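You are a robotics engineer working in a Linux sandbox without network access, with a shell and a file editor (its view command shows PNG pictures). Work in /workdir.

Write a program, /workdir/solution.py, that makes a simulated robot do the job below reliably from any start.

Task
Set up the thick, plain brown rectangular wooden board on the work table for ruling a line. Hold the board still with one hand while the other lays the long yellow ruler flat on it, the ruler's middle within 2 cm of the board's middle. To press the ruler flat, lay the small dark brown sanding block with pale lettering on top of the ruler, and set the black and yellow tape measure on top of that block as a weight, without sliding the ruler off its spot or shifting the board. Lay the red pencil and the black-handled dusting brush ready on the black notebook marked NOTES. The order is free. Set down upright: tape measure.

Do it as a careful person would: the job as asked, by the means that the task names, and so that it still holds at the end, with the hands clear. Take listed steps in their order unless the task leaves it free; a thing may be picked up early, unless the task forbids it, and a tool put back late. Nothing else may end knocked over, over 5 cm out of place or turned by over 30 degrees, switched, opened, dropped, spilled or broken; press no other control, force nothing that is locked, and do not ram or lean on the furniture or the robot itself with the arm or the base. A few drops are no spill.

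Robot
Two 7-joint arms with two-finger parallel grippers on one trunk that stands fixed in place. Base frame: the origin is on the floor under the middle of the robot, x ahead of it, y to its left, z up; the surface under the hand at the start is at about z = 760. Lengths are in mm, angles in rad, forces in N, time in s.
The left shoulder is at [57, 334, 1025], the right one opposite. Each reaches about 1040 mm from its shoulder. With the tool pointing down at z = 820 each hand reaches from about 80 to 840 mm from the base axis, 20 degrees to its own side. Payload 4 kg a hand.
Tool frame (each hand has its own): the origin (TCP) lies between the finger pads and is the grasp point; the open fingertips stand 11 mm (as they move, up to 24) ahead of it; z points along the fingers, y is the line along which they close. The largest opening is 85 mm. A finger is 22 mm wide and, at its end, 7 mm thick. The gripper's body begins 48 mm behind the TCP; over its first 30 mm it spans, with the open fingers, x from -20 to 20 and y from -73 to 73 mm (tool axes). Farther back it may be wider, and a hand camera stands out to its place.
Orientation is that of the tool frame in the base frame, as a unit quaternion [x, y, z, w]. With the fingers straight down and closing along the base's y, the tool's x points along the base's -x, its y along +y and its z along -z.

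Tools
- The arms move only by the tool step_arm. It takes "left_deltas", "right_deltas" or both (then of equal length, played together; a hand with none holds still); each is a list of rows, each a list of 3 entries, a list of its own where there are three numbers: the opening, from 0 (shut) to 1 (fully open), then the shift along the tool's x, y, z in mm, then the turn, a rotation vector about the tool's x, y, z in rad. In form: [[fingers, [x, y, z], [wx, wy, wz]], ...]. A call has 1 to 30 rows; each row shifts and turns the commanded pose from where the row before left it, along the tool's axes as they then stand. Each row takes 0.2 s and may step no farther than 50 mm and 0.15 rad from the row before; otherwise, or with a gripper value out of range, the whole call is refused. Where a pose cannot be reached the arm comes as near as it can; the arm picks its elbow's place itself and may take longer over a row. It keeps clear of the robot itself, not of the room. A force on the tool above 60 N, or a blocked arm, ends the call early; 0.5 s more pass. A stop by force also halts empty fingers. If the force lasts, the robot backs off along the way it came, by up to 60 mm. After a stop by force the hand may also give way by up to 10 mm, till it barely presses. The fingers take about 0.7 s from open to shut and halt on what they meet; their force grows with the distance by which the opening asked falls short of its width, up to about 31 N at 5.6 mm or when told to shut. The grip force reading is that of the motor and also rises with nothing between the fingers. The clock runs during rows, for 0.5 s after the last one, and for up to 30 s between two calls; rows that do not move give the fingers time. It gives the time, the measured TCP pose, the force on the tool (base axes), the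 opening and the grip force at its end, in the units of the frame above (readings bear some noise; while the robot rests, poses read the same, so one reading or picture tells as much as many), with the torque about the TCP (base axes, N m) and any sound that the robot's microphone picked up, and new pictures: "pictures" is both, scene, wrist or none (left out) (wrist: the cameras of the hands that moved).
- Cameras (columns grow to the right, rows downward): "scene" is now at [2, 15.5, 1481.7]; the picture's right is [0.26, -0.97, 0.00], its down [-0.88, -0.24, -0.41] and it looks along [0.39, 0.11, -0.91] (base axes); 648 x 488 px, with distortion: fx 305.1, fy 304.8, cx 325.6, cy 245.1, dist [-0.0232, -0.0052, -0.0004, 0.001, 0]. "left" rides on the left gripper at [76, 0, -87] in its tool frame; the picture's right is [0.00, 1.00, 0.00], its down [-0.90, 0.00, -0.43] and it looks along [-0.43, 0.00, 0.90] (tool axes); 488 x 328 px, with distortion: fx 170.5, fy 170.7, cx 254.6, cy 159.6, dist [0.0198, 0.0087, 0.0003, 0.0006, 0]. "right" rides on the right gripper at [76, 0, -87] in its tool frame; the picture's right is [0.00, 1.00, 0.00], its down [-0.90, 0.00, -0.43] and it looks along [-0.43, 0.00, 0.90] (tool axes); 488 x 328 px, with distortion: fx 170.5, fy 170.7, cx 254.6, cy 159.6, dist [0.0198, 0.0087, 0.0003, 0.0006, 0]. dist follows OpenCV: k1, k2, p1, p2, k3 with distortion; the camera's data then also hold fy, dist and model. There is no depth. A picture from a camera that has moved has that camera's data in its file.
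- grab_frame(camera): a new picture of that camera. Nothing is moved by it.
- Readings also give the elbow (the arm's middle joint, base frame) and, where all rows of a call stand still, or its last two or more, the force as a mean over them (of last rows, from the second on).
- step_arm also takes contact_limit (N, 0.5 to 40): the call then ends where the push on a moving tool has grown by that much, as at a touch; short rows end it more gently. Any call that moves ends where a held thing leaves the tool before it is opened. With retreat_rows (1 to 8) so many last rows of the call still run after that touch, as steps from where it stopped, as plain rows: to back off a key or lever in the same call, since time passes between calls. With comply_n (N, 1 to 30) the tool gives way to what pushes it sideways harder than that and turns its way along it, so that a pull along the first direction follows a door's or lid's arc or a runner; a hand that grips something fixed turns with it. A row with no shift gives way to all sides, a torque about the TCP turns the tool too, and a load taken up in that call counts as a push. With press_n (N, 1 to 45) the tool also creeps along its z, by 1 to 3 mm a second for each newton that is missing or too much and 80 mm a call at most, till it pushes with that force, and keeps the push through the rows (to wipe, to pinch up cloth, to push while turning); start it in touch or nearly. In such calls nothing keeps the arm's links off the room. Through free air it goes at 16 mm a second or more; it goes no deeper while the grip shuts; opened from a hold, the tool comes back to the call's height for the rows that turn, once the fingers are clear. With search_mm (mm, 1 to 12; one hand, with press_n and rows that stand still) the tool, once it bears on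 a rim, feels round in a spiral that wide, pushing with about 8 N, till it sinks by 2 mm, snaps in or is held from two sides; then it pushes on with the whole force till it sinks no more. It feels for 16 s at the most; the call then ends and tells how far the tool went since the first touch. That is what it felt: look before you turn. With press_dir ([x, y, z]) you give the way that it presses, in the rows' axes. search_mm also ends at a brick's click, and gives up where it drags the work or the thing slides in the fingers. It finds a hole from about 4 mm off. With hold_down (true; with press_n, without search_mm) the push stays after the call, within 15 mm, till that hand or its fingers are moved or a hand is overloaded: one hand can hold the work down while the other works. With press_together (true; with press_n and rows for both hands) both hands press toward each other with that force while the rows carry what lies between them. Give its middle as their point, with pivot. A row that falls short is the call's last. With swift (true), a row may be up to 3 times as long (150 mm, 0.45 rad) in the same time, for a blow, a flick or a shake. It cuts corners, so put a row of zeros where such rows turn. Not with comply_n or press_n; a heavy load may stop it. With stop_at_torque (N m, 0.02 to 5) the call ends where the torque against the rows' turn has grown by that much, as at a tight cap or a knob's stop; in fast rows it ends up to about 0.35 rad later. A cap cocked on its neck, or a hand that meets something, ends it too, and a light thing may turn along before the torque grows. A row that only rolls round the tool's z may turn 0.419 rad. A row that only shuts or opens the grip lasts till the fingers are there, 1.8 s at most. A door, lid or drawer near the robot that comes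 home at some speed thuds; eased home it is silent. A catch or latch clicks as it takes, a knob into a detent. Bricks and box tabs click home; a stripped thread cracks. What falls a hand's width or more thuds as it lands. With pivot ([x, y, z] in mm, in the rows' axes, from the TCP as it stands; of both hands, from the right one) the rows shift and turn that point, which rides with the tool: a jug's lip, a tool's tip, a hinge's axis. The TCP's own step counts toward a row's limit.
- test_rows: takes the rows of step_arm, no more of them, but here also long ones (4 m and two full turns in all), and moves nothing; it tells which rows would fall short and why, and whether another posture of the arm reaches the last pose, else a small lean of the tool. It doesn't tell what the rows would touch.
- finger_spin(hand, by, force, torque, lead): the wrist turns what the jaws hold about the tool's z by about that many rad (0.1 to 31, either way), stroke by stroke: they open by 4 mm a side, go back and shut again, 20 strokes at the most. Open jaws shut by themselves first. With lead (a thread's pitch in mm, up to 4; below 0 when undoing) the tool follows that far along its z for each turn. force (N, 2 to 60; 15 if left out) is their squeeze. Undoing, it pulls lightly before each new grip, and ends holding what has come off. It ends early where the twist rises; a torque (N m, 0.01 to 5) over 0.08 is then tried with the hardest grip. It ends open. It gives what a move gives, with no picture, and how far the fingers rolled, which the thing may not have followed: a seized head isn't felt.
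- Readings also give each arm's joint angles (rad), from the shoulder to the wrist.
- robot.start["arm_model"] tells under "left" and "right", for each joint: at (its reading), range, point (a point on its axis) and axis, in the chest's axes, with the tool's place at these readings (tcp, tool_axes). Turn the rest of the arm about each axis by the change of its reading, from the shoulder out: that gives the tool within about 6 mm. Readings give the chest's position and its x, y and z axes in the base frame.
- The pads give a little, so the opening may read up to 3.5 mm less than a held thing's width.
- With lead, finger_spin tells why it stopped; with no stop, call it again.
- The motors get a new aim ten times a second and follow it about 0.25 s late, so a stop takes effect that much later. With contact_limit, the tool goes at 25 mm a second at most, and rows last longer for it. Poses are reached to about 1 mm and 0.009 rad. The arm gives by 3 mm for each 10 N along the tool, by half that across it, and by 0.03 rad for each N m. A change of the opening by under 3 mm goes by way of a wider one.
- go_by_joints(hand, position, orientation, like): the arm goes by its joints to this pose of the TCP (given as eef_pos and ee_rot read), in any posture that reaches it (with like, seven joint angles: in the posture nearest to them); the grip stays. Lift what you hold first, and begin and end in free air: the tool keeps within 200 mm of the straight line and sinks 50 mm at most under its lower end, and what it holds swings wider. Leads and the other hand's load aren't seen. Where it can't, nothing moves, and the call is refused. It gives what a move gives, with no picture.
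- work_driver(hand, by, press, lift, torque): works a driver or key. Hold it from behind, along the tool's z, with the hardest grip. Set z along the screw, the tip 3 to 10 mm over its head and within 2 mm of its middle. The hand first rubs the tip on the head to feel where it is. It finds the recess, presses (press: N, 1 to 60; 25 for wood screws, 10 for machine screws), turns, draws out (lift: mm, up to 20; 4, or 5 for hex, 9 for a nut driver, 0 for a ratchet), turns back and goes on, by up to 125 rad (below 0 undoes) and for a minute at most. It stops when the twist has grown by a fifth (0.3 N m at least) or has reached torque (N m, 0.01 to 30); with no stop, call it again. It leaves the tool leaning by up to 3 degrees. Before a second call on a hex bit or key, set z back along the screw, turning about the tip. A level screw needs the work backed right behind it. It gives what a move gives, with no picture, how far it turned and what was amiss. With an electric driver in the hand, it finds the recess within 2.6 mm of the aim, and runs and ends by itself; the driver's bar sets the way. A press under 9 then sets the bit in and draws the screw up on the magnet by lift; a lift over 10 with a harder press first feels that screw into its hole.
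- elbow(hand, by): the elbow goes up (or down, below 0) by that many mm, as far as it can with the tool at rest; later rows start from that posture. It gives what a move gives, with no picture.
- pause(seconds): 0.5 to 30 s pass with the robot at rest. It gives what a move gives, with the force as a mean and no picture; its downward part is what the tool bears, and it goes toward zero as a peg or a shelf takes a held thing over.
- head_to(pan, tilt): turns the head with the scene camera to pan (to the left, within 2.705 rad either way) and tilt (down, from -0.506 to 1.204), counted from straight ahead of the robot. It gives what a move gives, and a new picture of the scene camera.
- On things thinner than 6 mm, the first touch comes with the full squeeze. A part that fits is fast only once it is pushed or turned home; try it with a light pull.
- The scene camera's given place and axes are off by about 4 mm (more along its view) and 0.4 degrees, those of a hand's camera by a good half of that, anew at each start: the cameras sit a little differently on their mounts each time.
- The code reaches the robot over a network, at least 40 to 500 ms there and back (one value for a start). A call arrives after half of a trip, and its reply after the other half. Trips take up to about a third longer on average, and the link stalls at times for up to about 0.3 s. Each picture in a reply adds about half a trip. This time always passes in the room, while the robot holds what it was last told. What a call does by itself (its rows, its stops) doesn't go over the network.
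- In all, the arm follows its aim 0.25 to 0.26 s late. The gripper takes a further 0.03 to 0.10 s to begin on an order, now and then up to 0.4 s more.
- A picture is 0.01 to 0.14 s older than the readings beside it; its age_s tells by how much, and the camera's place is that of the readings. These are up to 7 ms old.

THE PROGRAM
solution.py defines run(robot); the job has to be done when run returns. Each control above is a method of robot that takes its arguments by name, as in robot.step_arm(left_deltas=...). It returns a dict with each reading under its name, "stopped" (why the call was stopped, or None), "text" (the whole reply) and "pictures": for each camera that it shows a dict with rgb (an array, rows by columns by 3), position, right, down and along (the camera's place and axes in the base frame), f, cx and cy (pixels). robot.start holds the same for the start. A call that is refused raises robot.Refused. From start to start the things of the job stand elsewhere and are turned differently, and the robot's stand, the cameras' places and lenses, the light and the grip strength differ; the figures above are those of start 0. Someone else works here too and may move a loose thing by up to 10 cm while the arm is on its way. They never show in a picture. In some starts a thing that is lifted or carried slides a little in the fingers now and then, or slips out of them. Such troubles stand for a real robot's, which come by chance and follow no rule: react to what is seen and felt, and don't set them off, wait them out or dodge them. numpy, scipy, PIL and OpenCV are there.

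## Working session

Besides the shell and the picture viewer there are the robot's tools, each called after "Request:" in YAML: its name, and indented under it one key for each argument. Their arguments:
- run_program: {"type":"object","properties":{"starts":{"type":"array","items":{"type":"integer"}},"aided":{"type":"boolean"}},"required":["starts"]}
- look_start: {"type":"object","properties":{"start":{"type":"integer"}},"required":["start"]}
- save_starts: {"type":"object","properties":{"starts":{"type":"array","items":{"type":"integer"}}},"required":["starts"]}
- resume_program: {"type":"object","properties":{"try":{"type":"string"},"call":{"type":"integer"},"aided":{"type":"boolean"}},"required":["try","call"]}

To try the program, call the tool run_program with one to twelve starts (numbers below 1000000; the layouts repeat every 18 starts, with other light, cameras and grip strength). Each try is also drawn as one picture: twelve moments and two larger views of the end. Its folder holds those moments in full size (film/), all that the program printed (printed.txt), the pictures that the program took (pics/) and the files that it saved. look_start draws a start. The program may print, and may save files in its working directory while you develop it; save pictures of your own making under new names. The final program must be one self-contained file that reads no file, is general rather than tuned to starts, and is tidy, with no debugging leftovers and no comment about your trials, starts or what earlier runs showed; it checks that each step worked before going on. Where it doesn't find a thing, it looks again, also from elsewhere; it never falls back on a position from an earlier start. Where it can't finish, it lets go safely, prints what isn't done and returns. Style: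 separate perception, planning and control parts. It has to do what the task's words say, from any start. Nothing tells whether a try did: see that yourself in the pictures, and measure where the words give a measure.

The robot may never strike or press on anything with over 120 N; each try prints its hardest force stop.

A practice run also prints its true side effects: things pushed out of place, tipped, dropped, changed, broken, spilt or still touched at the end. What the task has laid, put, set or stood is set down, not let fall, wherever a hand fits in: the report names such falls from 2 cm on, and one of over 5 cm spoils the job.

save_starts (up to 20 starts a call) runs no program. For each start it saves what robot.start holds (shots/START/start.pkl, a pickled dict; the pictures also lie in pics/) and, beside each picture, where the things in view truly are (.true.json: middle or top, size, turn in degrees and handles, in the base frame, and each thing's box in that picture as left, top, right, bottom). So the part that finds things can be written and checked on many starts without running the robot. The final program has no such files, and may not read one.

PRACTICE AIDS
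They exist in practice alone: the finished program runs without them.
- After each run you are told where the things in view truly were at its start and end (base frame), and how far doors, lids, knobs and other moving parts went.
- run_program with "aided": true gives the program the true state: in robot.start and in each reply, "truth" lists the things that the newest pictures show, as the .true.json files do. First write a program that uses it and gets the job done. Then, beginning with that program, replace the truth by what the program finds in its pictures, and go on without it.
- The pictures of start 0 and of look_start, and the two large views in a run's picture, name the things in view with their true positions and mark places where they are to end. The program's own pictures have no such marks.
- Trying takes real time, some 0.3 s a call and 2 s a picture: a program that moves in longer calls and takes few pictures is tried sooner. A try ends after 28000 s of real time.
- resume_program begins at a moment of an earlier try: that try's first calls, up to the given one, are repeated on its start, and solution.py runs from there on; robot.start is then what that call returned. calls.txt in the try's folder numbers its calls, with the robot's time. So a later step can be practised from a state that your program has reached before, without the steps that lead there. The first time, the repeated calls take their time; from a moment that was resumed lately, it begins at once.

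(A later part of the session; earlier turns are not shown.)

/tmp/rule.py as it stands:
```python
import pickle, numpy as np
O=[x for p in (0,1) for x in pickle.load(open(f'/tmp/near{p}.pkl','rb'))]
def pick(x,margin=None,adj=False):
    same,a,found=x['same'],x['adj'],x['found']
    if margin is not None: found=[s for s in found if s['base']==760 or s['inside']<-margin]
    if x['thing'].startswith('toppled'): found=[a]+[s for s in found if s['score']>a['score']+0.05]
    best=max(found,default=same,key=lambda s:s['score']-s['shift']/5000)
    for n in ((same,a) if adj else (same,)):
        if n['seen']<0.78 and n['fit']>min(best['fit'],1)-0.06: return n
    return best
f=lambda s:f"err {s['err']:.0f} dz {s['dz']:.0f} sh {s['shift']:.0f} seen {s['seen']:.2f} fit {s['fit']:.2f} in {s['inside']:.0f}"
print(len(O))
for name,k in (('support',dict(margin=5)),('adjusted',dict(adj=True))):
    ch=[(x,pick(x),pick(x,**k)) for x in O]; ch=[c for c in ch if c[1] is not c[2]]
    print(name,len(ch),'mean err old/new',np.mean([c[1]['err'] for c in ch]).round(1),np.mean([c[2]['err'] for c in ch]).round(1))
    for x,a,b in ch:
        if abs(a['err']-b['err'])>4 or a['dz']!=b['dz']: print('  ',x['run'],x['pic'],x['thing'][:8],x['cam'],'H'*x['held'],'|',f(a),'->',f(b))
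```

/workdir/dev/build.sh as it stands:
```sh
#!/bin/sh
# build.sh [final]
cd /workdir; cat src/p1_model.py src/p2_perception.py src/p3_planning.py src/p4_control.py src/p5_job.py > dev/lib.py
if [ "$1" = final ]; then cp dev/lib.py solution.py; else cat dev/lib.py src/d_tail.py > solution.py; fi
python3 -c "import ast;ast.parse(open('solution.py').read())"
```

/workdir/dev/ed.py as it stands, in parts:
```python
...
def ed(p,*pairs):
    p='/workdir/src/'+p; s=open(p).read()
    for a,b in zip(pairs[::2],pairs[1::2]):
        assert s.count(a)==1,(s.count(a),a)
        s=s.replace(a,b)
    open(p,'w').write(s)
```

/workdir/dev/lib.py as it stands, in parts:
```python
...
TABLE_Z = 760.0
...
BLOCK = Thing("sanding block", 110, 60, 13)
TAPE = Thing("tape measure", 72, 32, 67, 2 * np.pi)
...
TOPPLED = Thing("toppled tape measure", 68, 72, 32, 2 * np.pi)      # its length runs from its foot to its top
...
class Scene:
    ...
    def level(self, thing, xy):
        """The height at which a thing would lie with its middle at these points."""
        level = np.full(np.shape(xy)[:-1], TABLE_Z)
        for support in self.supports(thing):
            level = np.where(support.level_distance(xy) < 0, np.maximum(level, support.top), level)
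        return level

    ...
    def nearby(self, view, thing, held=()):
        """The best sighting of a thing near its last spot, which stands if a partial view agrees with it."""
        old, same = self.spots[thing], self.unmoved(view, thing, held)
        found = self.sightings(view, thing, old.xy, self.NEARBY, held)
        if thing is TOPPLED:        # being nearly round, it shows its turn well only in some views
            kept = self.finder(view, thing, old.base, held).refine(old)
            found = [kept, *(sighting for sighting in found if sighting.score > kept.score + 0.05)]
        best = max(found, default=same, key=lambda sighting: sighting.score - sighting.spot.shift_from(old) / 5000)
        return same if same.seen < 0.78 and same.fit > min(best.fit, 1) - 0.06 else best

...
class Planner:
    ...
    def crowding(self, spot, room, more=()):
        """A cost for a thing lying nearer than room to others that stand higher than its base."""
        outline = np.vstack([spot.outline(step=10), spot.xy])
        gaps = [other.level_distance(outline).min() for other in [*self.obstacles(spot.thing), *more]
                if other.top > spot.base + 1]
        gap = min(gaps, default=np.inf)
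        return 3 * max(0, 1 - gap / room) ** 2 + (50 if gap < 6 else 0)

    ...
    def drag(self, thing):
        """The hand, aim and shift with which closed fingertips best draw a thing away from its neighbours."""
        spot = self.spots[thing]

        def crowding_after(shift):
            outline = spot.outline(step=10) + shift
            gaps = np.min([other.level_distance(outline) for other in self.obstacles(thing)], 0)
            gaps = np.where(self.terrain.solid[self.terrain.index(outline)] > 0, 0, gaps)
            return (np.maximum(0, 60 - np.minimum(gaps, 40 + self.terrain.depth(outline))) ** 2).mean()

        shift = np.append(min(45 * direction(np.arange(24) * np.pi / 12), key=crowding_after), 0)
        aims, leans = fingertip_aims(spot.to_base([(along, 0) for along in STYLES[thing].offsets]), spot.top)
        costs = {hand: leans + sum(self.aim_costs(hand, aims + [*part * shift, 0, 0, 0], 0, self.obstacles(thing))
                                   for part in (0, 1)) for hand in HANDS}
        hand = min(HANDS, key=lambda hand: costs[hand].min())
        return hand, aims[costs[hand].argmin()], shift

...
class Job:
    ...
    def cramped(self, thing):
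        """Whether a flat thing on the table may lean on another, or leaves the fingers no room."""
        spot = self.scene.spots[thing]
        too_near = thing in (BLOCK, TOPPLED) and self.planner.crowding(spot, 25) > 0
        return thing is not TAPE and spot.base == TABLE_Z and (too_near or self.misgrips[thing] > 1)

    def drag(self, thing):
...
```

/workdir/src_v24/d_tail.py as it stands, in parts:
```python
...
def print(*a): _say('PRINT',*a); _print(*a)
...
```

```bash
cd /workdir && cat > /tmp/rule2.py <<'EOF'
exec(open('/tmp/rule.py').read().split("print(len(O))")[0])
def pick2(x,m):
    same,a,found=x['same'],x['adj'],x['found']
    found=[a]+[s for s in found if s['score']>a['score']+m]
    best=max(found,key=lambda s:s['score']-s['shift']/5000)
    return same if same['seen']<0.78 and same['fit']>min(best['fit'],1)-0.06 else best
H=[x for x in O if x['held']]
print(len(H))
for x in H:
    a,b=pick(x),pick2(x,0.05)
    if x['same']['err']>20 or a['err']>15 or b['err']>15 or abs(a['err']-b['err'])>5:
        print(x['run'],x['pic'],x['thing'][:8],x['cam'],f"old spot err {x['same']['err']:.0f} kept sc {x['adj']['score']:.2f} best {max(s['score'] for s in x['found']):.2f} |",f(a)[:-5],'->',f(b)[:-5])
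print('leaning blocks')
for x in O:
    a=pick(x)
    if x['thing']=='sanding block' and a['base']>760 and a['inside']>-8 and a['fit']>0.76 and a['seen']>0.45: print(x['run'],x['pic'],a['base'],f(a))
EOF
python3 /tmp/rule2.py | cut -c1-200 | head -60
```

```text
160
034_start1002 3 notebook left old spot err 7 kept sc 0.71 best 0.71 | err 38 dz 0 sh 47 seen 0.53 fit 1.06 -> err 4 dz 0 sh 8 seen 0.53 fit 1.07
034_start1003 3 notebook left old spot err 10 kept sc 0.69 best 0.73 | err 35 dz 0 sh 46 seen 0.55 fit 1.08 -> err 4 dz 0 sh 14 seen 0.49 fit 1.08
026_start202 3 notebook left old spot err 52 kept sc 0.47 best 0.66 | err 3 dz 0 sh 53 seen 0.41 fit 1.13 -> err 3 dz 0 sh 53 seen 0.41 fit 1.13
leaning blocks
034_start1006 24 773.0 err 3 dz 13 sh 33 seen 0.87 fit 0.96 in 9
034_start1006 25 773.0 err 5 dz 13 sh 4 seen 0.87 fit 0.95 in 8
034_start1006 29 773.0 err 3 dz 13 sh 10 seen 0.98 fit 0.88 in 17
034_start1006 30 773.0 err 3 dz 13 sh 7 seen 0.97 fit 0.94 in 14
034_start1006 31 773.0 err 6 dz 13 sh 6 seen 1.00 fit 0.84 in 14
029_start208 32 793.0 err 4 dz 3 sh 26 seen 1.00 fit 1.00 in 8
029_start208 33 793.0 err 4 dz 3 sh 1 seen 1.00 fit 1.00 in 8
029_start208 34 793.0 err 4 dz 3 sh 0 seen 1.00 fit 0.99 in 9
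026_start205 29 793.0 err 1 dz 0 sh 40 seen 0.73 fit 0.98 in -7
026_start205 30 793.0 err 3 dz 0 sh 4 seen 0.84 fit 1.02 in -7
026_start205 31 793.0 err 4 dz 0 sh 2 seen 0.81 fit 1.04 in -7
020_start15 32 793.0 err 2 dz 3 sh 3 seen 1.00 fit 0.92 in 2
020_start15 33 793.0 err 3 dz 3 sh 2 seen 1.00 fit 0.99 in -0
020_start15 34 793.0 err 3 dz 3 sh 1 seen 1.00 fit 0.99 in -0
022_start15 25 793.0 err 3 dz 4 sh 5 seen 1.00 fit 1.00 in 14
022_start15 26 790.0 err 3 dz 1 sh 1 seen 1.00 fit 0.94 in -0
022_start15 27 790.0 err 3 dz 1 sh 1 seen 1.00 fit 0.95 in -0
```

```bash
cd /workdir && python3 - <<'EOF'
import sys; sys.path[:0]=['dev']
from ed import ed
ed('p2_perception.py',
"        if thing is TOPPLED:        # being nearly round, it shows its turn well only in some views\n",
"        if thing is TOPPLED or held:        # a round outline or a load in the way lets many spots fit\n")
ed('p3_planning.py',
'''draw a thing away from its neighbours."""
        spot = self.spots[thing]
''','''draw a thing away from its neighbours."""
        spot = replace(self.spots[thing], base=TABLE_Z)
''')
ed('p5_job.py',
'''        too_near = thing in (BLOCK, TOPPLED) and self.planner.crowding(spot, 25) > 0
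        return thing is not TAPE and spot.base == TABLE_Z and (too_near or self.misgrips[thing] > 1)
''','''        on_table = TABLE_Z in (spot.base, self.scene.level(thing, spot.xy))
        too_near = thing in (BLOCK, TOPPLED) and self.planner.crowding(replace(spot, base=TABLE_Z), 25) > 0
        return thing is not TAPE and on_table and (too_near or self.misgrips[thing] > 1)
''')
EOF
dev/build.sh; python3 dev/mock.py 0 0 3 12 2>&1 | tail -6 | cut -c1-200; awk 'length>120' dev/lib.py
```

```text
Done.
0 OK clock 151 cpu 6 least gap 57
Done.
3 OK clock 184 cpu 12 least gap 46
Done.
12 OK clock 174 cpu 11 least gap 38
```

Request:
resume_program:
  try: "034_start1006"
  call: 123
  aided: true

```text
start 1006: the program ran to its end; ended at 525 s after 97 calls; force stops 0; side effects: none; picture: runs/035_start1006/film.png
truly, at the start (base frame, mm): ruler middle [278.0, 337.0, 761.0], turned -90.0 degrees; mahogany blank middle [380.0, 130.0, 775.0], turned -90.0 degrees; sanding block middle [835.0, -280.0, 766.0], turned -86.0 degrees; tape measure middle [373.0, 286.0, 793.0], turned -83.0 degrees; pencil middle [360.0, -3.0, 764.0], turned -177.0 degrees; notebook middle [442.0, -152.0, 766.0], turned 82.0 degrees; dusting brush middle [697.0, 157.0, 771.0], turned -15.0 degrees; oil spray button middle [711.0, -150.0, 877.0], slid to -0.0 (shut 0.0, open 5.0); microfibre cloth middle [641.0, -94.0, 778.0], its own corners [[571.0, -35.0, 793.0], [587.0, -167.0, 763.0], [729.0, -108.0, 777.0], [692.0, -43.0, 786.0]], 43% lying open; fretboard oil bottle middle [711.0, -150.0, 813.0], turned 175.0 degrees; wrench case lid middle [670.0, 357.0, 765.0], turned to 180.0 degrees (shut 0.0, open 180.0); long hex key middle [685.0, 333.0, 766.0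], turned -67.0 degrees; guitar pick middle [669.0, 364.0, 764.0], turned -85.0 degrees; long hex bit middle [725.0, 330.0, 783.0], turned -90.0 degrees; long hex bit middle [733.0, 330.0, 783.0], turned -90.0 degrees; parts box lid middle [760.0, -138.0, 783.0], turned -84.0 degrees
truly, at the end (base frame, mm): ruler middle [375.0, 131.0, 791.0], turned -90.0 degrees; mahogany blank middle [380.0, 130.0, 775.0], turned -90.0 degrees; sanding block middle [379.0, 137.0, 799.0], turned 180.0 degrees; tape measure middle [382.0, 136.0, 839.0], turned 89.0 degrees; pencil middle [448.0, -175.0, 777.0], turned 172.0 degrees; notebook middle [442.0, -153.0, 766.0], turned 82.0 degrees; dusting brush middle [454.0, -124.0, 784.0], turned -7.0 degrees
truly, parts that move: oil spray button slides from 0 (shut) to 5 (open) mm: -0 at the start, -0 to -0 on the way, -0 at the end; wrench case lid turns from 0 (shut) to 180 (open) degrees: 180 at the start, 180 to 180 on the way, 180 at the end; file case lid turns from 0 (shut) to 180 (open) degrees: 180 at the start, 180 to 180 on the way, 180 at the end; sanitiser lid turns from 0 (shut) to 100 (open) degrees: -0 at the start, -0 to -0 on the way, -0 at the end; winder chuck turns from 0 (shut) to 360 (open) degrees: -0 at the start, -0 to -0 on the way, -0 at the end; sanitiser start button slides from 0 (shut) to 1 (open) mm: -0 at the start, -0 to -0 on the way, -0 at the end; winder trigger slides from 0 (shut) to 4 (open) mm: -0 at the start, -0 to -0 on the way, -0 at the end; sixth tuning peg turns from 0 (shut) to 360 (open) degrees: 0 at the start, 0 to 0 on the way, 0 at the end
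Done.
```

```bash
cd /workdir && grep -n -E "PLAN|PRINT|STOP|touch|DEV|near sandin|FIND" runs/035_start1006/log.txt | cut -c1-170 | head -50
```

```text
10:[ 302.2 #5]   near sandin [470. -64.] 6 z760 sc 0.85 seen 0.96 fit 0.87 ERR [-2.6  0.8] -1 dz 0 tilt 13
11:[ 315.1 #9] touch right 3.2 [ 0.02  1.98 -0.   -0.   -0.  ]
12:[ 322.8 #11] FIND sanding block
14:[ 325.2 #13]   near sandin [481. -58.] 175 z760 sc 0.82 seen 1.00 fit 0.82 ERR [-0.2  1.3] -1 dz 0 tilt 14
16:[ 335.9 #16]   near sandin [481. -56.] 175 z760 sc 0.84 seen 1.00 fit 0.84 ERR [-0.1  3.4] -1 dz 0 tilt 14
17:[ 349.2 #20] touch left 2.3 [-0.76 -0.91  0.   -0.01  0.  ]
18:[ 356.1 #22] FIND sanding block
20:[ 358.6 #24]   near sandin [494. -54.] 172 z760 sc 0.80 seen 1.00 fit 0.80 ERR [-1.5  3.8] -0 dz 0 tilt 14
22:[ 368.5 #27]   near sandin [494. -57.] 172 z760 sc 0.77 seen 1.00 fit 0.77 ERR [-1.  1.] -0 dz 0 tilt 14
23:[ 380.0 #31] touch right 9.0 [-0.14  0.78 -0.    0.   -0.01]
24:[ 387.7 #33] FIND sanding block
26:[ 390.4 #35]   near sandin [504. -53.] 172 z760 sc 0.83 seen 1.00 fit 0.83 ERR [-0.5  0.4] -0 dz 0 tilt 13
28:[ 393.1 #37]   near sandin [504. -52.] 172 z760 sc 0.81 seen 1.00 fit 0.81 ERR [0.3 0.6] -0 dz 0 tilt 13
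29:[ 404.9 #41] touch right 8.2 [ 0.96  1.05 -0.    0.    0.  ]
30:[ 411.8 #43] FIND sanding block
32:[ 414.4 #45]   near sandin [522. -31.] 171 z760 sc 0.92 seen 1.00 fit 0.92 ERR [ 2.1 -0.3] -0 dz 0 tilt 0
34:[ 417.2 #47]   near sandin [522. -27.] 171 z760 sc 0.87 seen 1.00 fit 0.87 ERR [1.4 3.1] -0 dz 0 tilt 0
35:[ 431.0 #51] touch right -0.3 [-0.86  0.53 -0.    0.   -0.  ]
36:[ 438.0 #53] FIND sanding block
38:[ 440.6 #55]   near sandin [550.  -0.] 173 z760 sc 0.86 seen 1.00 fit 0.86 ERR [ 2.4 -0.2] 1 dz 0 tilt 0
39:[ 446.4 #56] PLAN sanding block 0.4 left [3.14 0.   0.   0.  ] to [379. 134.] 270 793.0 hold None
41:[ 451.7 #58]   near sandin [550.   4.] 172 z760 sc 0.90 seen 1.00 fit 0.90 ERR [1.5 3.9] 0 dz 0 tilt 0
43:[ 454.0 #60]   near sandin [551.   3.] 173 z760 sc 0.94 seen 1.00 fit 0.94 ERR [2.4 3.4] 1 dz 0 tilt 0
44:[ 459.8 #62] touch left 0.1 [ 0.03 -0.07 -0.    0.    0.  ]
50:[ 475.0 #68] touch left -0.3 [ 0.4  0.3  0.  -0.  -0. ]
55:[ 479.5 #72]   near sandin [382. 134.] 89 z793 sc 0.99 seen 1.00 fit 0.99 ERR [1.7 3. ] -1 dz 0 tilt 0
56:[ 479.5 #72] PLAN tape measure 0.5 left [0. 0. 0. 0.] to [382. 134.] 449 806.0 hold None
66:[ 511.3 #83] touch left 13.3 [-0.28 -0.29 -0.    0.    0.  ]
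71:[ 515.5 #87]   near sandin [382. 134.] 269 z793 sc 0.66 seen 0.44 fit 1.08 ERR [2.7 3. ] -1 dz 0 tilt 0
78:[ 524.7 #90]   near sandin [382. 134.] 269 z793 sc 0.72 seen 0.60 fit 0.99 ERR [2.7 3. ] -1 dz 0 tilt 0
82:[ 524.7 #90] PRINT Done.
```

```bash
cd /workdir && dev/build.sh final && cp solution.py final_v25.py && rm -rf src_v25 && cp -r src src_v25 && md5sum solution.py && diff final_v24.py final_v25.py; awk 'length>120' solution.py; tail -3 solution.py
```

```text
7a2849de1932ebf53b313a7e39b91edb  solution.py
873c873
<         if thing is TOPPLED:        # being nearly round, it shows its turn well only in some views
---
>         if thing is TOPPLED or held:        # a round outline or a load in the way lets many spots fit
1197c1197
<         spot = self.spots[thing]
---
>         spot = replace(self.spots[thing], base=TABLE_Z)
1787,1788c1787,1789
<         too_near = thing in (BLOCK, TOPPLED) and self.planner.crowding(spot, 25) > 0
<         return thing is not TAPE and spot.base == TABLE_Z and (too_near or self.misgrips[thing] > 1)
---
>         on_table = TABLE_Z in (spot.base, self.scene.level(thing, spot.xy))
>         too_near = thing in (BLOCK, TOPPLED) and self.planner.crowding(replace(spot, base=TABLE_Z), 25) > 0
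>         return thing is not TAPE and on_table and (too_near or self.misgrips[thing] > 1)

def run(robot):
    Job(robot).run()
```

Request:
run_program:
  starts: [1010,1011,1012,1013,1014,1015,1016,1017,1018,1019]

```text
start 1010: the program ran to its end; ended at 274 s after 122 calls; force stops 0; side effects: none; picture: runs/036_start1010/film.png
truly, at the start (base frame, mm): ruler middle [306.0, 521.0, 761.0], turned -90.0 degrees; mahogany blank middle [330.0, 80.0, 775.0], turned -90.0 degrees; sanding block middle [785.0, -330.0, 766.0], turned -86.0 degrees; tape measure middle [340.0, 241.0, 793.0], turned -81.0 degrees; pencil middle [201.0, 149.0, 764.0], turned 92.0 degrees; notebook middle [344.0, -209.0, 766.0], turned -55.0 degrees; dusting brush middle [647.0, 107.0, 771.0], turned -15.0 degrees; oil spray button middle [660.0, -200.0, 877.0], slid to -0.0 (shut 0.0, open 5.0); microfibre cloth middle [591.0, -144.0, 778.0], its own corners [[521.0, -85.0, 793.0], [537.0, -217.0, 763.0], [678.0, -159.0, 777.0], [642.0, -93.0, 786.0]], 43% lying open; fretboard oil bottle middle [660.0, -200.0, 813.0], turned 175.0 degrees; long hex key middle [635.0, 283.0, 766.0], turned -67.0 degrees; wrench case lid middle [620.0, 307.0, 765.0], turned to 180.0 degrees (shut 0.0, open 180.0); guitar pick middle [619.0, 313.0, 764.0], turned -85.0 degrees; long hex bit middle [675.0, 280.0, 783.0], turned -90.0 degrees; long hex bit middle [683.0, 280.0, 783.0], turned -90.0 degrees; long hex bit middle [691.0, 280.0, 783.0], turned -90.0 degrees
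truly, at the end (base frame, mm): ruler middle [330.0, 78.0, 791.0], turned -89.0 degrees; mahogany blank middle [330.0, 80.0, 775.0], turned -90.0 degrees; sanding block middle [331.0, 81.0, 799.0], turned 1.0 degrees; tape measure middle [332.0, 87.0, 839.0], turned 91.0 degrees; pencil middle [321.0, -192.0, 777.0], turned 34.0 degrees; notebook middle [344.0, -209.0, 766.0], turned -55.0 degrees; dusting brush middle [367.0, -231.0, 784.0], turned 34.0 degrees
truly, parts that move: oil spray button slides from 0 (shut) to 5 (open) mm: -0 at the start, -0 to -0 on the way, -0 at the end; wrench case lid turns from 0 (shut) to 180 (open) degrees: 180 at the start, 180 to 180 on the way, 180 at the end; winder chuck turns from 0 (shut) to 360 (open) degrees: -0 at the start, -0 to -0 on the way, -0 at the end; sanitiser lid turns from 0 (shut) to 100 (open) degrees: -0 at the start, -0 to -0 on the way, -0 at the end; file case lid turns from 0 (shut) to 180 (open) degrees: 180 at the start, 180 to 180 on the way, 180 at the end; sanitiser start button slides from 0 (shut) to 1 (open) mm: -0 at the start, -0 to -0 on the way, -0 at the end; winder trigger slides from 0 (shut) to 4 (open) mm: -0 at the start, -0 to -0 on the way, -0 at the end; sixth tuning peg turns from 0 (shut) to 360 (open) degrees: 0 at the start, 0 to 0 on the way, 0 at the end
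Done.

start 1011: the program ran to its end; ended at 256 s after 121 calls; force stops 0; side effects: none; picture: runs/036_start1011/film.png
truly, at the start (base frame, mm): ruler middle [276.0, 382.0, 761.0], turned -90.0 degrees; mahogany blank middle [283.0, 84.0, 775.0], turned 1.0 degrees; sanding block middle [785.0, -330.0, 766.0], turned -86.0 degrees; tape measure middle [212.0, 235.0, 793.0], turned 170.0 degrees; pencil middle [275.0, -40.0, 764.0], turned 174.0 degrees; notebook middle [330.0, -205.0, 766.0], turned -77.0 degrees; dusting brush middle [647.0, 107.0, 771.0], turned -15.0 degrees; oil spray button middle [660.0, -200.0, 877.0], slid to -0.0 (shut 0.0, open 5.0); microfibre cloth middle [591.0, -144.0, 778.0], its own corners [[521.0, -85.0, 793.0], [537.0, -217.0, 763.0], [678.0, -159.0, 777.0], [642.0, -93.0, 786.0]], 43% lying open; fretboard oil bottle middle [660.0, -200.0, 813.0], turned 175.0 degrees; parts box lid middle [710.0, -188.0, 783.0], turned -84.0 degrees; small parts box middle [710.0, -188.0, 770.0], turned -84.0 degrees; wax block middle [738.0, -215.0, 770.0], turned -90.0 degrees; file case lid middle [621.0, -12.0, 763.0], turned to 180.0 degrees (shut 0.0, open 180.0); radius gauge middle [752.0, -138.0, 765.0], turned 5.0 degrees; file case middle [679.0, -12.0, 766.0], turned -90.0 degrees
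truly, at the end (base frame, mm): ruler middle [285.0, 81.0, 791.0], turned -178.0 degrees; mahogany blank middle [283.0, 84.0, 775.0], turned 1.0 degrees; sanding block middle [286.0, 79.0, 799.0], turned -88.0 degrees; tape measure middle [283.0, 81.0, 839.0], turned -179.0 degrees; pencil middle [339.0, -229.0, 777.0], turned -167.0 degrees; notebook middle [330.0, -205.0, 766.0], turned -77.0 degrees; dusting brush middle [329.0, -180.0, 784.0], turned 12.0 degrees
truly, parts that move: oil spray button slides from 0 (shut) to 5 (open) mm: -0 at the start, -0 to -0 on the way, -0 at the end; file case lid turns from 0 (shut) to 180 (open) degrees: 180 at the start, 180 to 180 on the way, 180 at the end; sanitiser lid turns from 0 (shut) to 100 (open) degrees: -0 at the start, -0 to -0 on the way, -0 at the end; winder chuck turns from 0 (shut) to 360 (open) degrees: -0 at the start, -0 to -0 on the way, -0 at the end; wrench case lid turns from 0 (shut) to 180 (open) degrees: 180 at the start, 180 to 180 on the way, 180 at the end; sanitiser start button slides from 0 (shut) to 1 (open) mm: -0 at the start, -0 to -0 on the way, -0 at the end; winder trigger slides from 0 (shut) to 4 (open) mm: -0 at the start, -0 to -0 on the way, -0 at the end; sixth tuning peg turns from 0 (shut) to 360 (open) degrees: 0 at the start, 0 to 0 on the way, 0 at the end
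Done.

start 1012: the program ran to its end; ended at 468 s after 235 calls; force stops 0; side effects: none; picture: runs/036_start1012/film.png
truly, at the start (base frame, mm): ruler middle [289.0, 564.0, 761.0], turned -90.0 degrees; mahogany blank middle [269.0, 179.0, 775.0], turned 7.0 degrees; sanding block middle [785.0, -280.0, 766.0], turned -86.0 degrees; tape measure middle [395.0, 425.0, 793.0], turned -5.0 degrees; pencil middle [381.0, -37.0, 764.0], turned 94.0 degrees; notebook middle [258.0, -150.0, 766.0], turned 13.0 degrees; dusting brush middle [647.0, 157.0, 771.0], turned -15.0 degrees; oil spray button middle [660.0, -150.0, 877.0], slid to -0.0 (shut 0.0, open 5.0); long hex key middle [635.0, 333.0, 766.0], turned -67.0 degrees; microfibre cloth middle [591.0, -94.0, 778.0], its own corners [[521.0, -35.0, 793.0], [537.0, -167.0, 763.0], [678.0, -109.0, 777.0], [642.0, -43.0, 786.0]], 43% lying open; wrench case lid middle [620.0, 357.0, 765.0], turned to 180.0 degrees (shut 0.0, open 180.0); long hex bit middle [675.0, 330.0, 783.0], turned -90.0 degrees; guitar pick middle [619.0, 363.0, 764.0], turned -85.0 degrees; long hex bit middle [683.0, 330.0, 783.0], turned -90.0 degrees; long hex bit middle [691.0, 330.0, 783.0], turned -90.0 degrees; fretboard oil bottle middle [660.0, -150.0, 813.0], turned 175.0 degrees
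truly, at the end (base frame, mm): ruler middle [299.0, 177.0, 791.0], turned -149.0 degrees; mahogany blank middle [299.0, 175.0, 775.0], turned 16.0 degrees; sanding block middle [301.0, 178.0, 799.0], turned -59.0 degrees; tape measure middle [302.0, 177.0, 839.0], turned 31.0 degrees; pencil middle [239.0, -155.0, 777.0], turned 102.0 degrees; notebook middle [258.0, -150.0, 766.0], turned 13.0 degrees; dusting brush middle [283.0, -146.0, 784.0], turned -78.0 degrees; winder chuck middle [604.0, 546.0, 785.0], turned to -0.0 degrees (shut 0.0, open 360.0); grey table runner middle [587.0, 520.0, 761.0], turned -93.0 degrees
truly, parts that move: oil spray button slides from 0 (shut) to 5 (open) mm: -0 at the start, -0 to -0 on the way, -0 at the end; wrench case lid turns from 0 (shut) to 180 (open) degrees: 180 at the start, 180 to 180 on the way, 180 at the end; sanitiser lid turns from 0 (shut) to 100 (open) degrees: -0 at the start, -0 to -0 on the way, -0 at the end; winder chuck turns from 0 (shut) to 360 (open) degrees: -0 at the start, -0 to -0 on the way, -0 at the end; sanitiser start button slides from 0 (shut) to 1 (open) mm: -0 at the start, -0 to -0 on the way, -0 at the end; file case lid turns from 0 (shut) to 180 (open) degrees: 180 at the start, 180 to 180 on the way, 180 at the end; winder trigger slides from 0 (shut) to 4 (open) mm: -0 at the start, -0 to -0 on the way, -0 at the end; tuner power button slides from 0 (shut) to 2 (open) mm: -0 at the start, -0 to -0 on the way, -0 at the end
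Setback: the pencil slipped out of the fingers.
Setback: the fingers did not meet the board.
Setback: the ruler slipped out of the fingers.
Setback: the ruler slipped out of the fingers.
Setback: the board has moved.
Done.

start 1013: the program ran to its end; ended at 261 s after 122 calls; force stops 0; side effects: none; picture: runs/036_start1013/film.png
truly, at the start (base frame, mm): ruler middle [246.0, 437.0, 761.0], turned -90.0 degrees; mahogany blank middle [336.0, 160.0, 775.0], turned -172.0 degrees; sanding block middle [835.0, -280.0, 766.0], turned -86.0 degrees; tape measure middle [450.0, 424.0, 793.0], turned -36.0 degrees; pencil middle [326.0, -71.0, 764.0], turned 78.0 degrees; notebook middle [454.0, -151.0, 766.0], turned -9.0 degrees; dusting brush middle [697.0, 157.0, 771.0], turned -15.0 degrees; oil spray button middle [710.0, -150.0, 877.0], slid to -0.0 (shut 0.0, open 5.0); microfibre cloth middle [641.0, -94.0, 778.0], its own corners [[571.0, -35.0, 793.0], [587.0, -167.0, 763.0], [728.0, -109.0, 777.0], [692.0, -43.0, 786.0]], 43% lying open; fretboard oil bottle middle [710.0, -150.0, 813.0], turned 175.0 degrees; long hex key middle [685.0, 333.0, 766.0], turned -67.0 degrees; wrench case lid middle [670.0, 357.0, 765.0], turned to 180.0 degrees (shut 0.0, open 180.0); guitar pick middle [669.0, 363.0, 764.0], turned -85.0 degrees; long hex bit middle [725.0, 330.0, 783.0], turned -90.0 degrees; long hex bit middle [733.0, 330.0, 783.0], turned -90.0 degrees; long hex bit middle [741.0, 330.0, 783.0], turned -90.0 degrees
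truly, at the end (base frame, mm): ruler middle [334.0, 158.0, 791.0], turned -172.0 degrees; mahogany blank middle [336.0, 160.0, 775.0], turned -172.0 degrees; sanding block middle [328.0, 155.0, 799.0], turned -81.0 degrees; tape measure middle [322.0, 157.0, 839.0], turned 9.0 degrees; pencil middle [430.0, -147.0, 777.0], turned 81.0 degrees; notebook middle [454.0, -151.0, 766.0], turned -9.0 degrees; dusting brush middle [480.0, -164.0, 784.0], turned -99.0 degrees
truly, parts that move: oil spray button slides from 0 (shut) to 5 (open) mm: -0 at the start, -0 to -0 on the way, -0 at the end; wrench case lid turns from 0 (shut) to 180 (open) degrees: 180 at the start, 180 to 180 on the way, 180 at the end; sanitiser lid turns from 0 (shut) to 100 (open) degrees: -0 at the start, -0 to -0 on the way, -0 at the end; winder chuck turns from 0 (shut) to 360 (open) degrees: -0 at the start, -0 to -0 on the way, -0 at the end; file case lid turns from 0 (shut) to 180 (open) degrees: 180 at the start, 180 to 180 on the way, 180 at the end; sanitiser start button slides from 0 (shut) to 1 (open) mm: -0 at the start, -0 to -0 on the way, -0 at the end; winder trigger slides from 0 (shut) to 4 (open) mm: -0 at the start, -0 to -0 on the way, -0 at the end; tuner power button slides from 0 (shut) to 2 (open) mm: -0 at the start, -0 to -0 on the way, -0 at the end
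Done.

start 1014: the program ran to its end; ended at 351 s after 139 calls; force stops 0; side effects: none; picture: runs/036_start1014/film.png
truly, at the start (base frame, mm): ruler middle [351.0, 556.0, 761.0], turned -90.0 degrees; mahogany blank middle [312.0, 95.0, 775.0], turned 12.0 degrees; sanding block middle [785.0, -280.0, 766.0], turned -86.0 degrees; tape measure middle [331.0, 243.0, 793.0], turned -41.0 degrees; pencil middle [401.0, -13.0, 764.0], turned -179.0 degrees; notebook middle [340.0, -158.0, 766.0], turned -101.0 degrees; dusting brush middle [647.0, 157.0, 771.0], turned -15.0 degrees; long hex key middle [635.0, 333.0, 766.0], turned -67.0 degrees; wrench case lid middle [620.0, 357.0, 765.0], turned to 180.0 degrees (shut 0.0, open 180.0); long hex bit middle [675.0, 330.0, 783.0], turned -90.0 degrees; long hex bit middle [683.0, 330.0, 783.0], turned -90.0 degrees; guitar pick middle [619.0, 363.0, 764.0], turned -85.0 degrees; long hex bit middle [691.0, 330.0, 783.0], turned -90.0 degrees; oil spray button middle [660.0, -150.0, 877.0], slid to -0.0 (shut 0.0, open 5.0); truss rod wrench middle [719.0, 346.0, 784.0], turned -90.0 degrees; truss rod wrench middle [711.0, 359.0, 784.0], turned -90.0 degrees
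truly, at the end (base frame, mm): ruler middle [313.0, 96.0, 791.0], turned -168.0 degrees; mahogany blank middle [312.0, 95.0, 775.0], turned 12.0 degrees; sanding block middle [307.0, 97.0, 799.0], turned -78.0 degrees; tape measure middle [308.0, 100.0, 839.0], turned 12.0 degrees; pencil middle [342.0, -186.0, 777.0], turned 169.0 degrees; notebook middle [340.0, -158.0, 766.0], turned -101.0 degrees; dusting brush middle [356.0, -133.0, 784.0], turned -11.0 degrees; winder chuck middle [604.0, 546.0, 785.0], turned to -0.0 degrees (shut 0.0, open 360.0); grey table runner middle [587.0, 520.0, 761.0], turned -93.0 degrees
truly, parts that move: wrench case lid turns from 0 (shut) to 180 (open) degrees: 180 at the start, 180 to 180 on the way, 180 at the end; oil spray button slides from 0 (shut) to 5 (open) mm: -0 at the start, -0 to -0 on the way, -0 at the end; sanitiser lid turns from 0 (shut) to 100 (open) degrees: -0 at the start, -0 to -0 on the way, -0 at the end; winder chuck turns from 0 (shut) to 360 (open) degrees: -0 at the start, -0 to -0 on the way, -0 at the end; sanitiser start button slides from 0 (shut) to 1 (open) mm: -0 at the start, -0 to -0 on the way, -0 at the end; file case lid turns from 0 (shut) to 180 (open) degrees: 180 at the start, 180 to 180 on the way, 180 at the end; winder trigger slides from 0 (shut) to 4 (open) mm: -0 at the start, -0 to -0 on the way, -0 at the end; sixth tuning peg turns from 0 (shut) to 360 (open) degrees: 0 at the start, 0 to 0 on the way, 0 at the end
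Setback: the tape measure slipped out of the fingers.
Setback: the tape measure has moved.
Done.

start 1015: the program ran to its end; ended at 253 s after 128 calls; force stops 0; side effects: none; picture: runs/036_start1015/film.png
truly, at the start (base frame, mm): ruler middle [283.0, 403.0, 761.0], turned -90.0 degrees; mahogany blank middle [330.0, 80.0, 775.0], turned -90.0 degrees; sanding block middle [785.0, -330.0, 766.0], turned -86.0 degrees; tape measure middle [389.0, 353.0, 793.0], turned -156.0 degrees; pencil middle [224.0, -57.0, 764.0], turned 98.0 degrees; notebook middle [370.0, -192.0, 766.0], turned 88.0 degrees; dusting brush middle [647.0, 107.0, 771.0], turned -15.0 degrees; oil spray button middle [660.0, -200.0, 877.0], slid to -0.0 (shut 0.0, open 5.0); microfibre cloth middle [591.0, -144.0, 778.0], its own corners [[521.0, -85.0, 793.0], [537.0, -217.0, 763.0], [678.0, -159.0, 777.0], [642.0, -93.0, 786.0]], 43% lying open; fretboard oil bottle middle [660.0, -200.0, 813.0], turned 175.0 degrees; parts box lid middle [710.0, -188.0, 783.0], turned -84.0 degrees; small parts box middle [710.0, -188.0, 770.0], turned -84.0 degrees; long hex key middle [635.0, 283.0, 766.0], turned -67.0 degrees; file case lid middle [621.0, -12.0, 763.0], turned to 180.0 degrees (shut 0.0, open 180.0); wrench case lid middle [620.0, 307.0, 765.0], turned to 180.0 degrees (shut 0.0, open 180.0); guitar pick middle [619.0, 313.0, 764.0], turned -85.0 degrees
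truly, at the end (base frame, mm): ruler middle [330.0, 83.0, 791.0], turned -89.0 degrees; mahogany blank middle [331.0, 80.0, 775.0], turned -90.0 degrees; sanding block middle [329.0, 80.0, 799.0], turned 2.0 degrees; tape measure middle [327.0, 82.0, 839.0], turned -88.0 degrees; pencil middle [381.0, -161.0, 777.0], turned 179.0 degrees; notebook middle [370.0, -192.0, 766.0], turned 88.0 degrees; dusting brush middle [375.0, -217.0, 784.0], turned -2.0 degrees; bench tuner middle [510.0, 925.0, 777.0], turned -82.0 degrees
truly, parts that move: oil spray button slides from 0 (shut) to 5 (open) mm: -0 at the start, -0 to -0 on the way, -0 at the end; file case lid turns from 0 (shut) to 180 (open) degrees: 180 at the start, 180 to 180 on the way, 180 at the end; wrench case lid turns from 0 (shut) to 180 (open) degrees: 180 at the start, 180 to 180 on the way, 180 at the end; winder chuck turns from 0 (shut) to 360 (open) degrees: -0 at the start, -0 to -0 on the way, -0 at the end; sanitiser lid turns from 0 (shut) to 100 (open) degrees: -0 at the start, -0 to -0 on the way, -0 at the end; sanitiser start button slides from 0 (shut) to 1 (open) mm: -0 at the start, -0 to -0 on the way, -0 at the end; winder trigger slides from 0 (shut) to 4 (open) mm: -0 at the start, -0 to -0 on the way, -0 at the end; sixth tuning peg turns from 0 (shut) to 360 (open) degrees: 0 at the start, 0 to 0 on the way, 0 at the end
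Setback: the pencil has moved.
Done.

start 1016: the program ran to its end; ended at 315 s after 134 calls; force stops 0; side effects: none; picture: runs/036_start1016/film.png
truly, at the start (base frame, mm): ruler middle [848.0, 497.0, 761.0], turned -135.0 degrees; mahogany blank middle [674.0, 152.0, 775.0], turned -44.0 degrees; sanding block middle [746.0, -435.0, 766.0], turned -131.0 degrees; tape measure middle [682.0, 311.0, 793.0], turned 173.0 degrees; pencil middle [566.0, 135.0, 764.0], turned 139.0 degrees; notebook middle [538.0, -40.0, 766.0], turned 36.0 degrees; dusting brush middle [958.0, -28.0, 771.0], turned -60.0 degrees; oil spray button middle [750.0, -255.0, 877.0], slid to -0.0 (shut 0.0, open 5.0); fretboard oil bottle middle [750.0, -255.0, 813.0], turned 130.0 degrees; microfibre cloth middle [741.0, -166.0, 778.0], its own corners [[732.0, -75.0, 793.0], [650.0, -179.0, 763.0], [792.0, -238.0, 777.0], [813.0, -166.0, 786.0]], 43% lying open; parts box lid middle [793.0, -281.0, 783.0], turned -129.0 degrees; small parts box middle [793.0, -281.0, 770.0], turned -129.0 degrees; wax block middle [794.0, -321.0, 770.0], turned -135.0 degrees; guitar pick middle [841.0, -318.0, 763.0], turned -75.0 degrees; radius gauge middle [858.0, -276.0, 765.0], turned -40.0 degrees; radius gauge middle [886.0, -245.0, 765.0], turned -70.0 degrees
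truly, at the end (base frame, mm): ruler middle [675.0, 153.0, 791.0], turned 137.0 degrees; mahogany blank middle [674.0, 152.0, 775.0], turned -44.0 degrees; sanding block middle [676.0, 152.0, 799.0], turned -103.0 degrees; tape measure middle [676.0, 152.0, 839.0], turned 166.0 degrees; pencil middle [526.0, -53.0, 777.0], turned 126.0 degrees; notebook middle [538.0, -40.0, 766.0], turned 36.0 degrees; dusting brush middle [563.0, -20.0, 784.0], turned -53.0 degrees
truly, parts that move: oil spray button slides from 0 (shut) to 5 (open) mm: -0 at the start, -0 to -0 on the way, -0 at the end; file case lid turns from 0 (shut) to 180 (open) degrees: 180 at the start, 180 to 180 on the way, 180 at the end; wrench case lid turns from 0 (shut) to 180 (open) degrees: 180 at the start, 180 to 180 on the way, 180 at the end; fifth tuning peg turns from 0 (shut) to 360 (open) degrees: 0 at the start, 0 to 0 on the way, 0 at the end; fourth tuning peg turns from 0 (shut) to 360 (open) degrees: 0 at the start, 0 to 0 on the way, 0 at the end; sixth tuning peg turns from 0 (shut) to 360 (open) degrees: 0 at the start, 0 to 0 on the way, 0 at the end; third tuning peg turns from 0 (shut) to 360 (open) degrees: 0 at the start, 0 to 0 on the way, 0 at the end
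Setback: there is no way to move the dusting brush.
Setback: the sanding block has moved.
Done.

start 1017: the program ran to its end; ended at 303 s after 144 calls; force stops 0; side effects: none; picture: runs/036_start1017/film.png
truly, at the start (base frame, mm): ruler middle [219.0, 538.0, 761.0], turned -90.0 degrees; mahogany blank middle [273.0, 156.0, 775.0], turned 157.0 degrees; sanding block middle [785.0, -280.0, 766.0], turned -86.0 degrees; tape measure middle [364.0, 484.0, 793.0], turned -24.0 degrees; pencil middle [320.0, -10.0, 764.0], turned 0.0 degrees; notebook middle [357.0, -157.0, 766.0], turned -14.0 degrees; dusting brush middle [647.0, 157.0, 771.0], turned -15.0 degrees; oil spray button middle [660.0, -150.0, 877.0], slid to -0.0 (shut 0.0, open 5.0); long hex key middle [635.0, 333.0, 766.0], turned -67.0 degrees; wrench case lid middle [620.0, 357.0, 765.0], turned to 180.0 degrees (shut 0.0, open 180.0); long hex bit middle [675.0, 330.0, 783.0], turned -90.0 degrees; guitar pick middle [619.0, 363.0, 764.0], turned -85.0 degrees; long hex bit middle [683.0, 330.0, 783.0], turned -90.0 degrees; long hex bit middle [691.0, 330.0, 783.0], turned -90.0 degrees; microfibre cloth middle [591.0, -94.0, 778.0], its own corners [[521.0, -35.0, 793.0], [537.0, -167.0, 763.0], [678.0, -109.0, 777.0], [642.0, -43.0, 786.0]], 43% lying open; fretboard oil bottle middle [660.0, -150.0, 813.0], turned 175.0 degrees
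truly, at the end (base frame, mm): ruler middle [273.0, 157.0, 791.0], turned 172.0 degrees; mahogany blank middle [273.0, 156.0, 775.0], turned 157.0 degrees; sanding block middle [266.0, 159.0, 799.0], turned -98.0 degrees; tape measure middle [260.0, 163.0, 839.0], turned -9.0 degrees; pencil middle [328.0, -155.0, 777.0], turned 76.0 degrees; notebook middle [357.0, -157.0, 766.0], turned -14.0 degrees; dusting brush middle [383.0, -167.0, 784.0], turned -103.0 degrees; winder chuck middle [604.0, 546.0, 785.0], turned to -0.0 degrees (shut 0.0, open 360.0); grey table runner middle [587.0, 520.0, 761.0], turned -93.0 degrees
truly, parts that move: oil spray button slides from 0 (shut) to 5 (open) mm: -0 at the start, -0 to -0 on the way, -0 at the end; wrench case lid turns from 0 (shut) to 180 (open) degrees: 180 at the start, 180 to 180 on the way, 180 at the end; sanitiser lid turns from 0 (shut) to 100 (open) degrees: -0 at the start, -0 to -0 on the way, -0 at the end; winder chuck turns from 0 (shut) to 360 (open) degrees: -0 at the start, -0 to -0 on the way, -0 at the end; file case lid turns from 0 (shut) to 180 (open) degrees: 180 at the start, 180 to 180 on the way, 180 at the end; sanitiser start button slides from 0 (shut) to 1 (open) mm: -0 at the start, -0 to -0 on the way, -0 at the end; sixth tuning peg turns from 0 (shut) to 360 (open) degrees: 0 at the start, 0 to 0 on the way, 0 at the end; fourth tuning peg turns from 0 (shut) to 360 (open) degrees: 0 at the start, 0 to 0 on the way, 0 at the end
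Setback: the pencil has moved.
Setback: the fingers did not close on the ruler.
Done.

start 1018: the program ran to its end; ended at 255 s after 120 calls; force stops 0; side effects: none; picture: runs/036_start1018/film.png
truly, at the start (base frame, mm): ruler middle [309.0, 332.0, 761.0], turned -90.0 degrees; mahogany blank middle [385.0, 44.0, 775.0], turned 81.0 degrees; sanding block middle [885.0, -430.0, 766.0], turned -86.0 degrees; tape measure middle [439.0, 317.0, 793.0], turned -107.0 degrees; pencil middle [299.0, -206.0, 764.0], turned -94.0 degrees; notebook middle [490.0, -216.0, 766.0], turned 33.0 degrees; dusting brush middle [747.0, 7.0, 771.0], turned -15.0 degrees; oil spray button middle [761.0, -300.0, 877.0], slid to -0.0 (shut 0.0, open 5.0); microfibre cloth middle [691.0, -244.0, 778.0], its own corners [[621.0, -185.0, 793.0], [637.0, -317.0, 763.0], [779.0, -258.0, 777.0], [742.0, -193.0, 786.0]], 43% lying open; fretboard oil bottle middle [761.0, -300.0, 813.0], turned 175.0 degrees; parts box lid middle [810.0, -288.0, 783.0], turned -84.0 degrees; small parts box middle [810.0, -288.0, 770.0], turned -84.0 degrees; file case lid middle [721.0, -112.0, 763.0], turned to 180.0 degrees (shut 0.0, open 180.0); wrench case lid middle [720.0, 207.0, 765.0], turned to 180.0 degrees (shut 0.0, open 180.0); long hex key middle [735.0, 183.0, 766.0], turned -67.0 degrees; guitar pick middle [719.0, 214.0, 764.0], turned -85.0 degrees
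truly, at the end (base frame, mm): ruler middle [385.0, 43.0, 791.0], turned -98.0 degrees; mahogany blank middle [385.0, 44.0, 775.0], turned 81.0 degrees; sanding block middle [384.0, 45.0, 799.0], turned -8.0 degrees; tape measure middle [382.0, 45.0, 839.0], turned -97.0 degrees; pencil middle [464.0, -217.0, 777.0], turned -58.0 degrees; notebook middle [490.0, -216.0, 766.0], turned 33.0 degrees; dusting brush middle [517.0, -203.0, 784.0], turned -57.0 degrees
truly, parts that move: oil spray button slides from 0 (shut) to 5 (open) mm: -0 at the start, -0 to -0 on the way, -0 at the end; file case lid turns from 0 (shut) to 180 (open) degrees: 180 at the start, 180 to 180 on the way, 180 at the end; wrench case lid turns from 0 (shut) to 180 (open) degrees: 180 at the start, 180 to 180 on the way, 180 at the end; winder chuck turns from 0 (shut) to 360 (open) degrees: -0 at the start, -0 to -0 on the way, -0 at the end; sanitiser lid turns from 0 (shut) to 100 (open) degrees: -0 at the start, -0 to -0 on the way, -0 at the end; sixth tuning peg turns from 0 (shut) to 360 (open) degrees: 0 at the start, 0 to 0 on the way, 0 at the end; fifth tuning peg turns from 0 (shut) to 360 (open) degrees: 0 at the start, 0 to 0 on the way, 0 at the end; fourth tuning peg turns from 0 (shut) to 360 (open) degrees: 0 at the start, 0 to 0 on the way, 0 at the end
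Setback: the sanding block slipped out of the fingers.
Done.

start 1019: the program ran to its end; ended at 240 s after 117 calls; force stops 0; side effects: none; picture: runs/036_start1019/film.png
truly, at the start (base frame, mm): ruler middle [427.0, 482.0, 761.0], turned -90.0 degrees; mahogany blank middle [309.0, 38.0, 775.0], turned -1.0 degrees; sanding block middle [785.0, -380.0, 766.0], turned -86.0 degrees; tape measure middle [369.0, 193.0, 793.0], turned 30.0 degrees; pencil middle [217.0, -165.0, 764.0], turned 94.0 degrees; notebook middle [370.0, -250.0, 766.0], turned -164.0 degrees; dusting brush middle [647.0, 57.0, 771.0], turned -15.0 degrees; oil spray button middle [660.0, -250.0, 877.0], slid to -0.0 (shut 0.0, open 5.0); microfibre cloth middle [591.0, -194.0, 778.0], its own corners [[521.0, -135.0, 793.0], [537.0, -267.0, 763.0], [678.0, -209.0, 777.0], [642.0, -143.0, 786.0]], 43% lying open; fretboard oil bottle middle [660.0, -250.0, 813.0], turned 175.0 degrees; parts box lid middle [710.0, -238.0, 783.0], turned -84.0 degrees; small parts box middle [710.0, -238.0, 770.0], turned -84.0 degrees; file case lid middle [621.0, -62.0, 763.0], turned to 180.0 degrees (shut 0.0, open 180.0); long hex key middle [635.0, 233.0, 766.0], turned -67.0 degrees; wax block middle [738.0, -265.0, 770.0], turned -90.0 degrees; wrench case lid middle [620.0, 257.0, 765.0], turned to 180.0 degrees (shut 0.0, open 180.0)
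truly, at the end (base frame, mm): ruler middle [309.0, 41.0, 791.0], turned 179.0 degrees; mahogany blank middle [309.0, 38.0, 775.0], turned -1.0 degrees; sanding block middle [303.0, 45.0, 799.0], turned -90.0 degrees; tape measure middle [301.0, 45.0, 839.0], turned -1.0 degrees; pencil middle [345.0, -263.0, 777.0], turned 107.0 degrees; notebook middle [370.0, -250.0, 766.0], turned -164.0 degrees; dusting brush middle [398.0, -244.0, 784.0], turned -73.0 degrees; bench tuner middle [510.0, 875.0, 777.0], turned -82.0 degrees
truly, parts that move: oil spray button slides from 0 (shut) to 5 (open) mm: -0 at the start, -0 to -0 on the way, -0 at the end; file case lid turns from 0 (shut) to 180 (open) degrees: 180 at the start, 180 to 180 on the way, 180 at the end; wrench case lid turns from 0 (shut) to 180 (open) degrees: 180 at the start, 180 to 180 on the way, 180 at the end; winder chuck turns from 0 (shut) to 360 (open) degrees: -0 at the start, -0 to -0 on the way, -0 at the end; sanitiser lid turns from 0 (shut) to 100 (open) degrees: -0 at the start, -0 to -0 on the way, -0 at the end; sanitiser start button slides from 0 (shut) to 1 (open) mm: -0 at the start, -0 to -0 on the way, -0 at the end; winder trigger slides from 0 (shut) to 4 (open) mm: -0 at the start, -0 to -0 on the way, -0 at the end; sixth tuning peg turns from 0 (shut) to 360 (open) degrees: 0 at the start, 0 to 0 on the way, 0 at the end
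Setback: the pencil is not where it was.
Done.
```

```bash
cd /workdir && md5sum solution.py && ls runs/036_start1012/pics | grep png | tr '\n' ' '; ls runs/036_start1012/film; sed -n 60,175p runs/036_start1012/calls.txt | awk '{printf "%s:%s:%s ", $1,$2,substr($4,1,4)}'; cat dev/mont.py
```

```text
7a2849de1932ebf53b313a7e39b91edb  solution.py
000_left.png 000_right.png 000_scene.png 007_scene.png 008_scene.png 012_left.png 015_left.png 027_left.png 031_left.png 033_left.png 041_left.png 048_left.png 052_left.png 055_left.png 066_left.png 074_right.png 082_right.png 088_right.png 096_left.png 098_left.png 100_left.png 116_right.png 122_right.png 129_left.png 131_left.png 133_left.png 147_right.png 153_right.png 159_left.png 162_left.png 164_left.png 177_left.png 185_right.png 192_left.png 194_left.png 196_left.png 208_left.png 214_right.png 216_right.png 223_right.png 230_right.png 234_left.png 236_left.png 242_left.png 250_left.png 254_left.png 257_left.png 259_left.png 263_left.png 270_left.png 272_scene.png 273_scene.png 00_0s.png
01_16s.png
02_45s.png
03_76s.png
04_102s.png
05_145s.png
06_172s.png
07_222s.png
08_276s.png
09_347s.png
10_435s.png
11_468s.png
60:127.7:step 61:131.1:step 62:132.6:step 63:132.7:test 64:137.2:step 65:137.3:grab 66:145.1:step 67:145.2:test 68:145.3:test 69:150.4:step 70:150.5:grab 71:152.8:step 72:154.8:step 73:157.8:step 74:160.0:step 75:163.5:step 76:163.6:grab 77:167.3:step 78:167.3:grab 79:170.0:step 80:170.1:grab 81:172.4:step 82:174.7:step 83:175.5:step 84:176.7:step 85:182.0:step 86:184.1:step 87:185.3:step 88:186.7:step 89:189.2:step 90:190.6:step 91:190.7:test 92:195.3:step 93:195.4:grab 94:204.3:step 95:204.4:test 96:204.5:test 97:209.7:step 98:209.8:grab 99:212.0:step 100:214.0:step 101:217.2:step 102:219.4:step 103:222.2:step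 104:222.3:grab 105:225.3:step 106:225.4:grab 107:227.3:step 108:227.4:grab 109:230.5:step 110:232.7:step 111:233.5:step 112:234.7:step 113:238.2:step 114:239.4:step 115:240.8:step 116:243.7:step 117:245.1:step 118:245.2:test 119:248.3:step 120:248.3:grab 121:256.1:step 122:256.1:test 123:256.2:test 124:262.0:step 125:262.1:grab 126:264.4:step 127:266.4:step 128:269.6:step 129:271.8:step 130:274.5:step 131:274.6:grab 132:276.4:step 133:276.5:grab 134:278.5:step 135:278.6:grab 136:281.0:step 137:283.0:step 138:283.8:step 139:285.4:step 140:292.3:step 141:298.7:step 142:299.5:step 143:303.1:step 144:304.3:step 145:305.7:step 146:307.1:step 147:307.2:grab 148:310.6:step 149:312.1:step 150:319.4:step 151:319.5:test 152:319.6:test 153:324.6:step 154:324.7:grab 155:326.8:step 156:328.8:step 157:331.8:step 158:333.9:step 159:336.7:step 160:336.8:grab 161:338.3:step 162:338.4:grab 163:340.4:step 164:340.5:grab 165:342.9:step 166:345.2:step 167:346.0:step 168:347.2:step 169:349.0:step 170:350.0:step 171:353.3:step 172:354.3:step 173:355.7:step 174:357.3:step 175:357.4:grab import sys,cv2,numpy as np,os
def mont(files,out,cols=3,scale=1.0,labels=None):
    ims=[]
    for i,f in enumerate(files):
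        im=cv2.imread(f) if isinstance(f,str) else f.copy()
        if scale!=1: im=cv2.resize(im,None,fx=scale,fy=scale,interpolation=cv2.INTER_CUBIC if scale>1 else cv2.INTER_AREA)
        lab=labels[i] if labels else (os.path.basename(f)[:-4] if isinstance(f,str) else '')
        cv2.putText(im,lab,(3,im.shape[0]-6),0,0.45,(0,255,0),1)
        ims.append(im)
    h=max(i.shape[0] for i in ims); w=max(i.shape[1] for i in ims)
    rows=(len(ims)+cols-1)//cols
    M=np.zeros((rows*h,cols*w,3),np.uint8)
    for i,im in enumerate(ims): M[i//cols*h:i//cols*h+im.shape[0],i%cols*w:i%cols*w+im.shape[1]]=im
    cv2.imwrite(out,M)
if __name__=='__main__':
    mont(sys.argv[4:],sys.argv[1],int(sys.argv[2]),float(sys.argv[3]))
```

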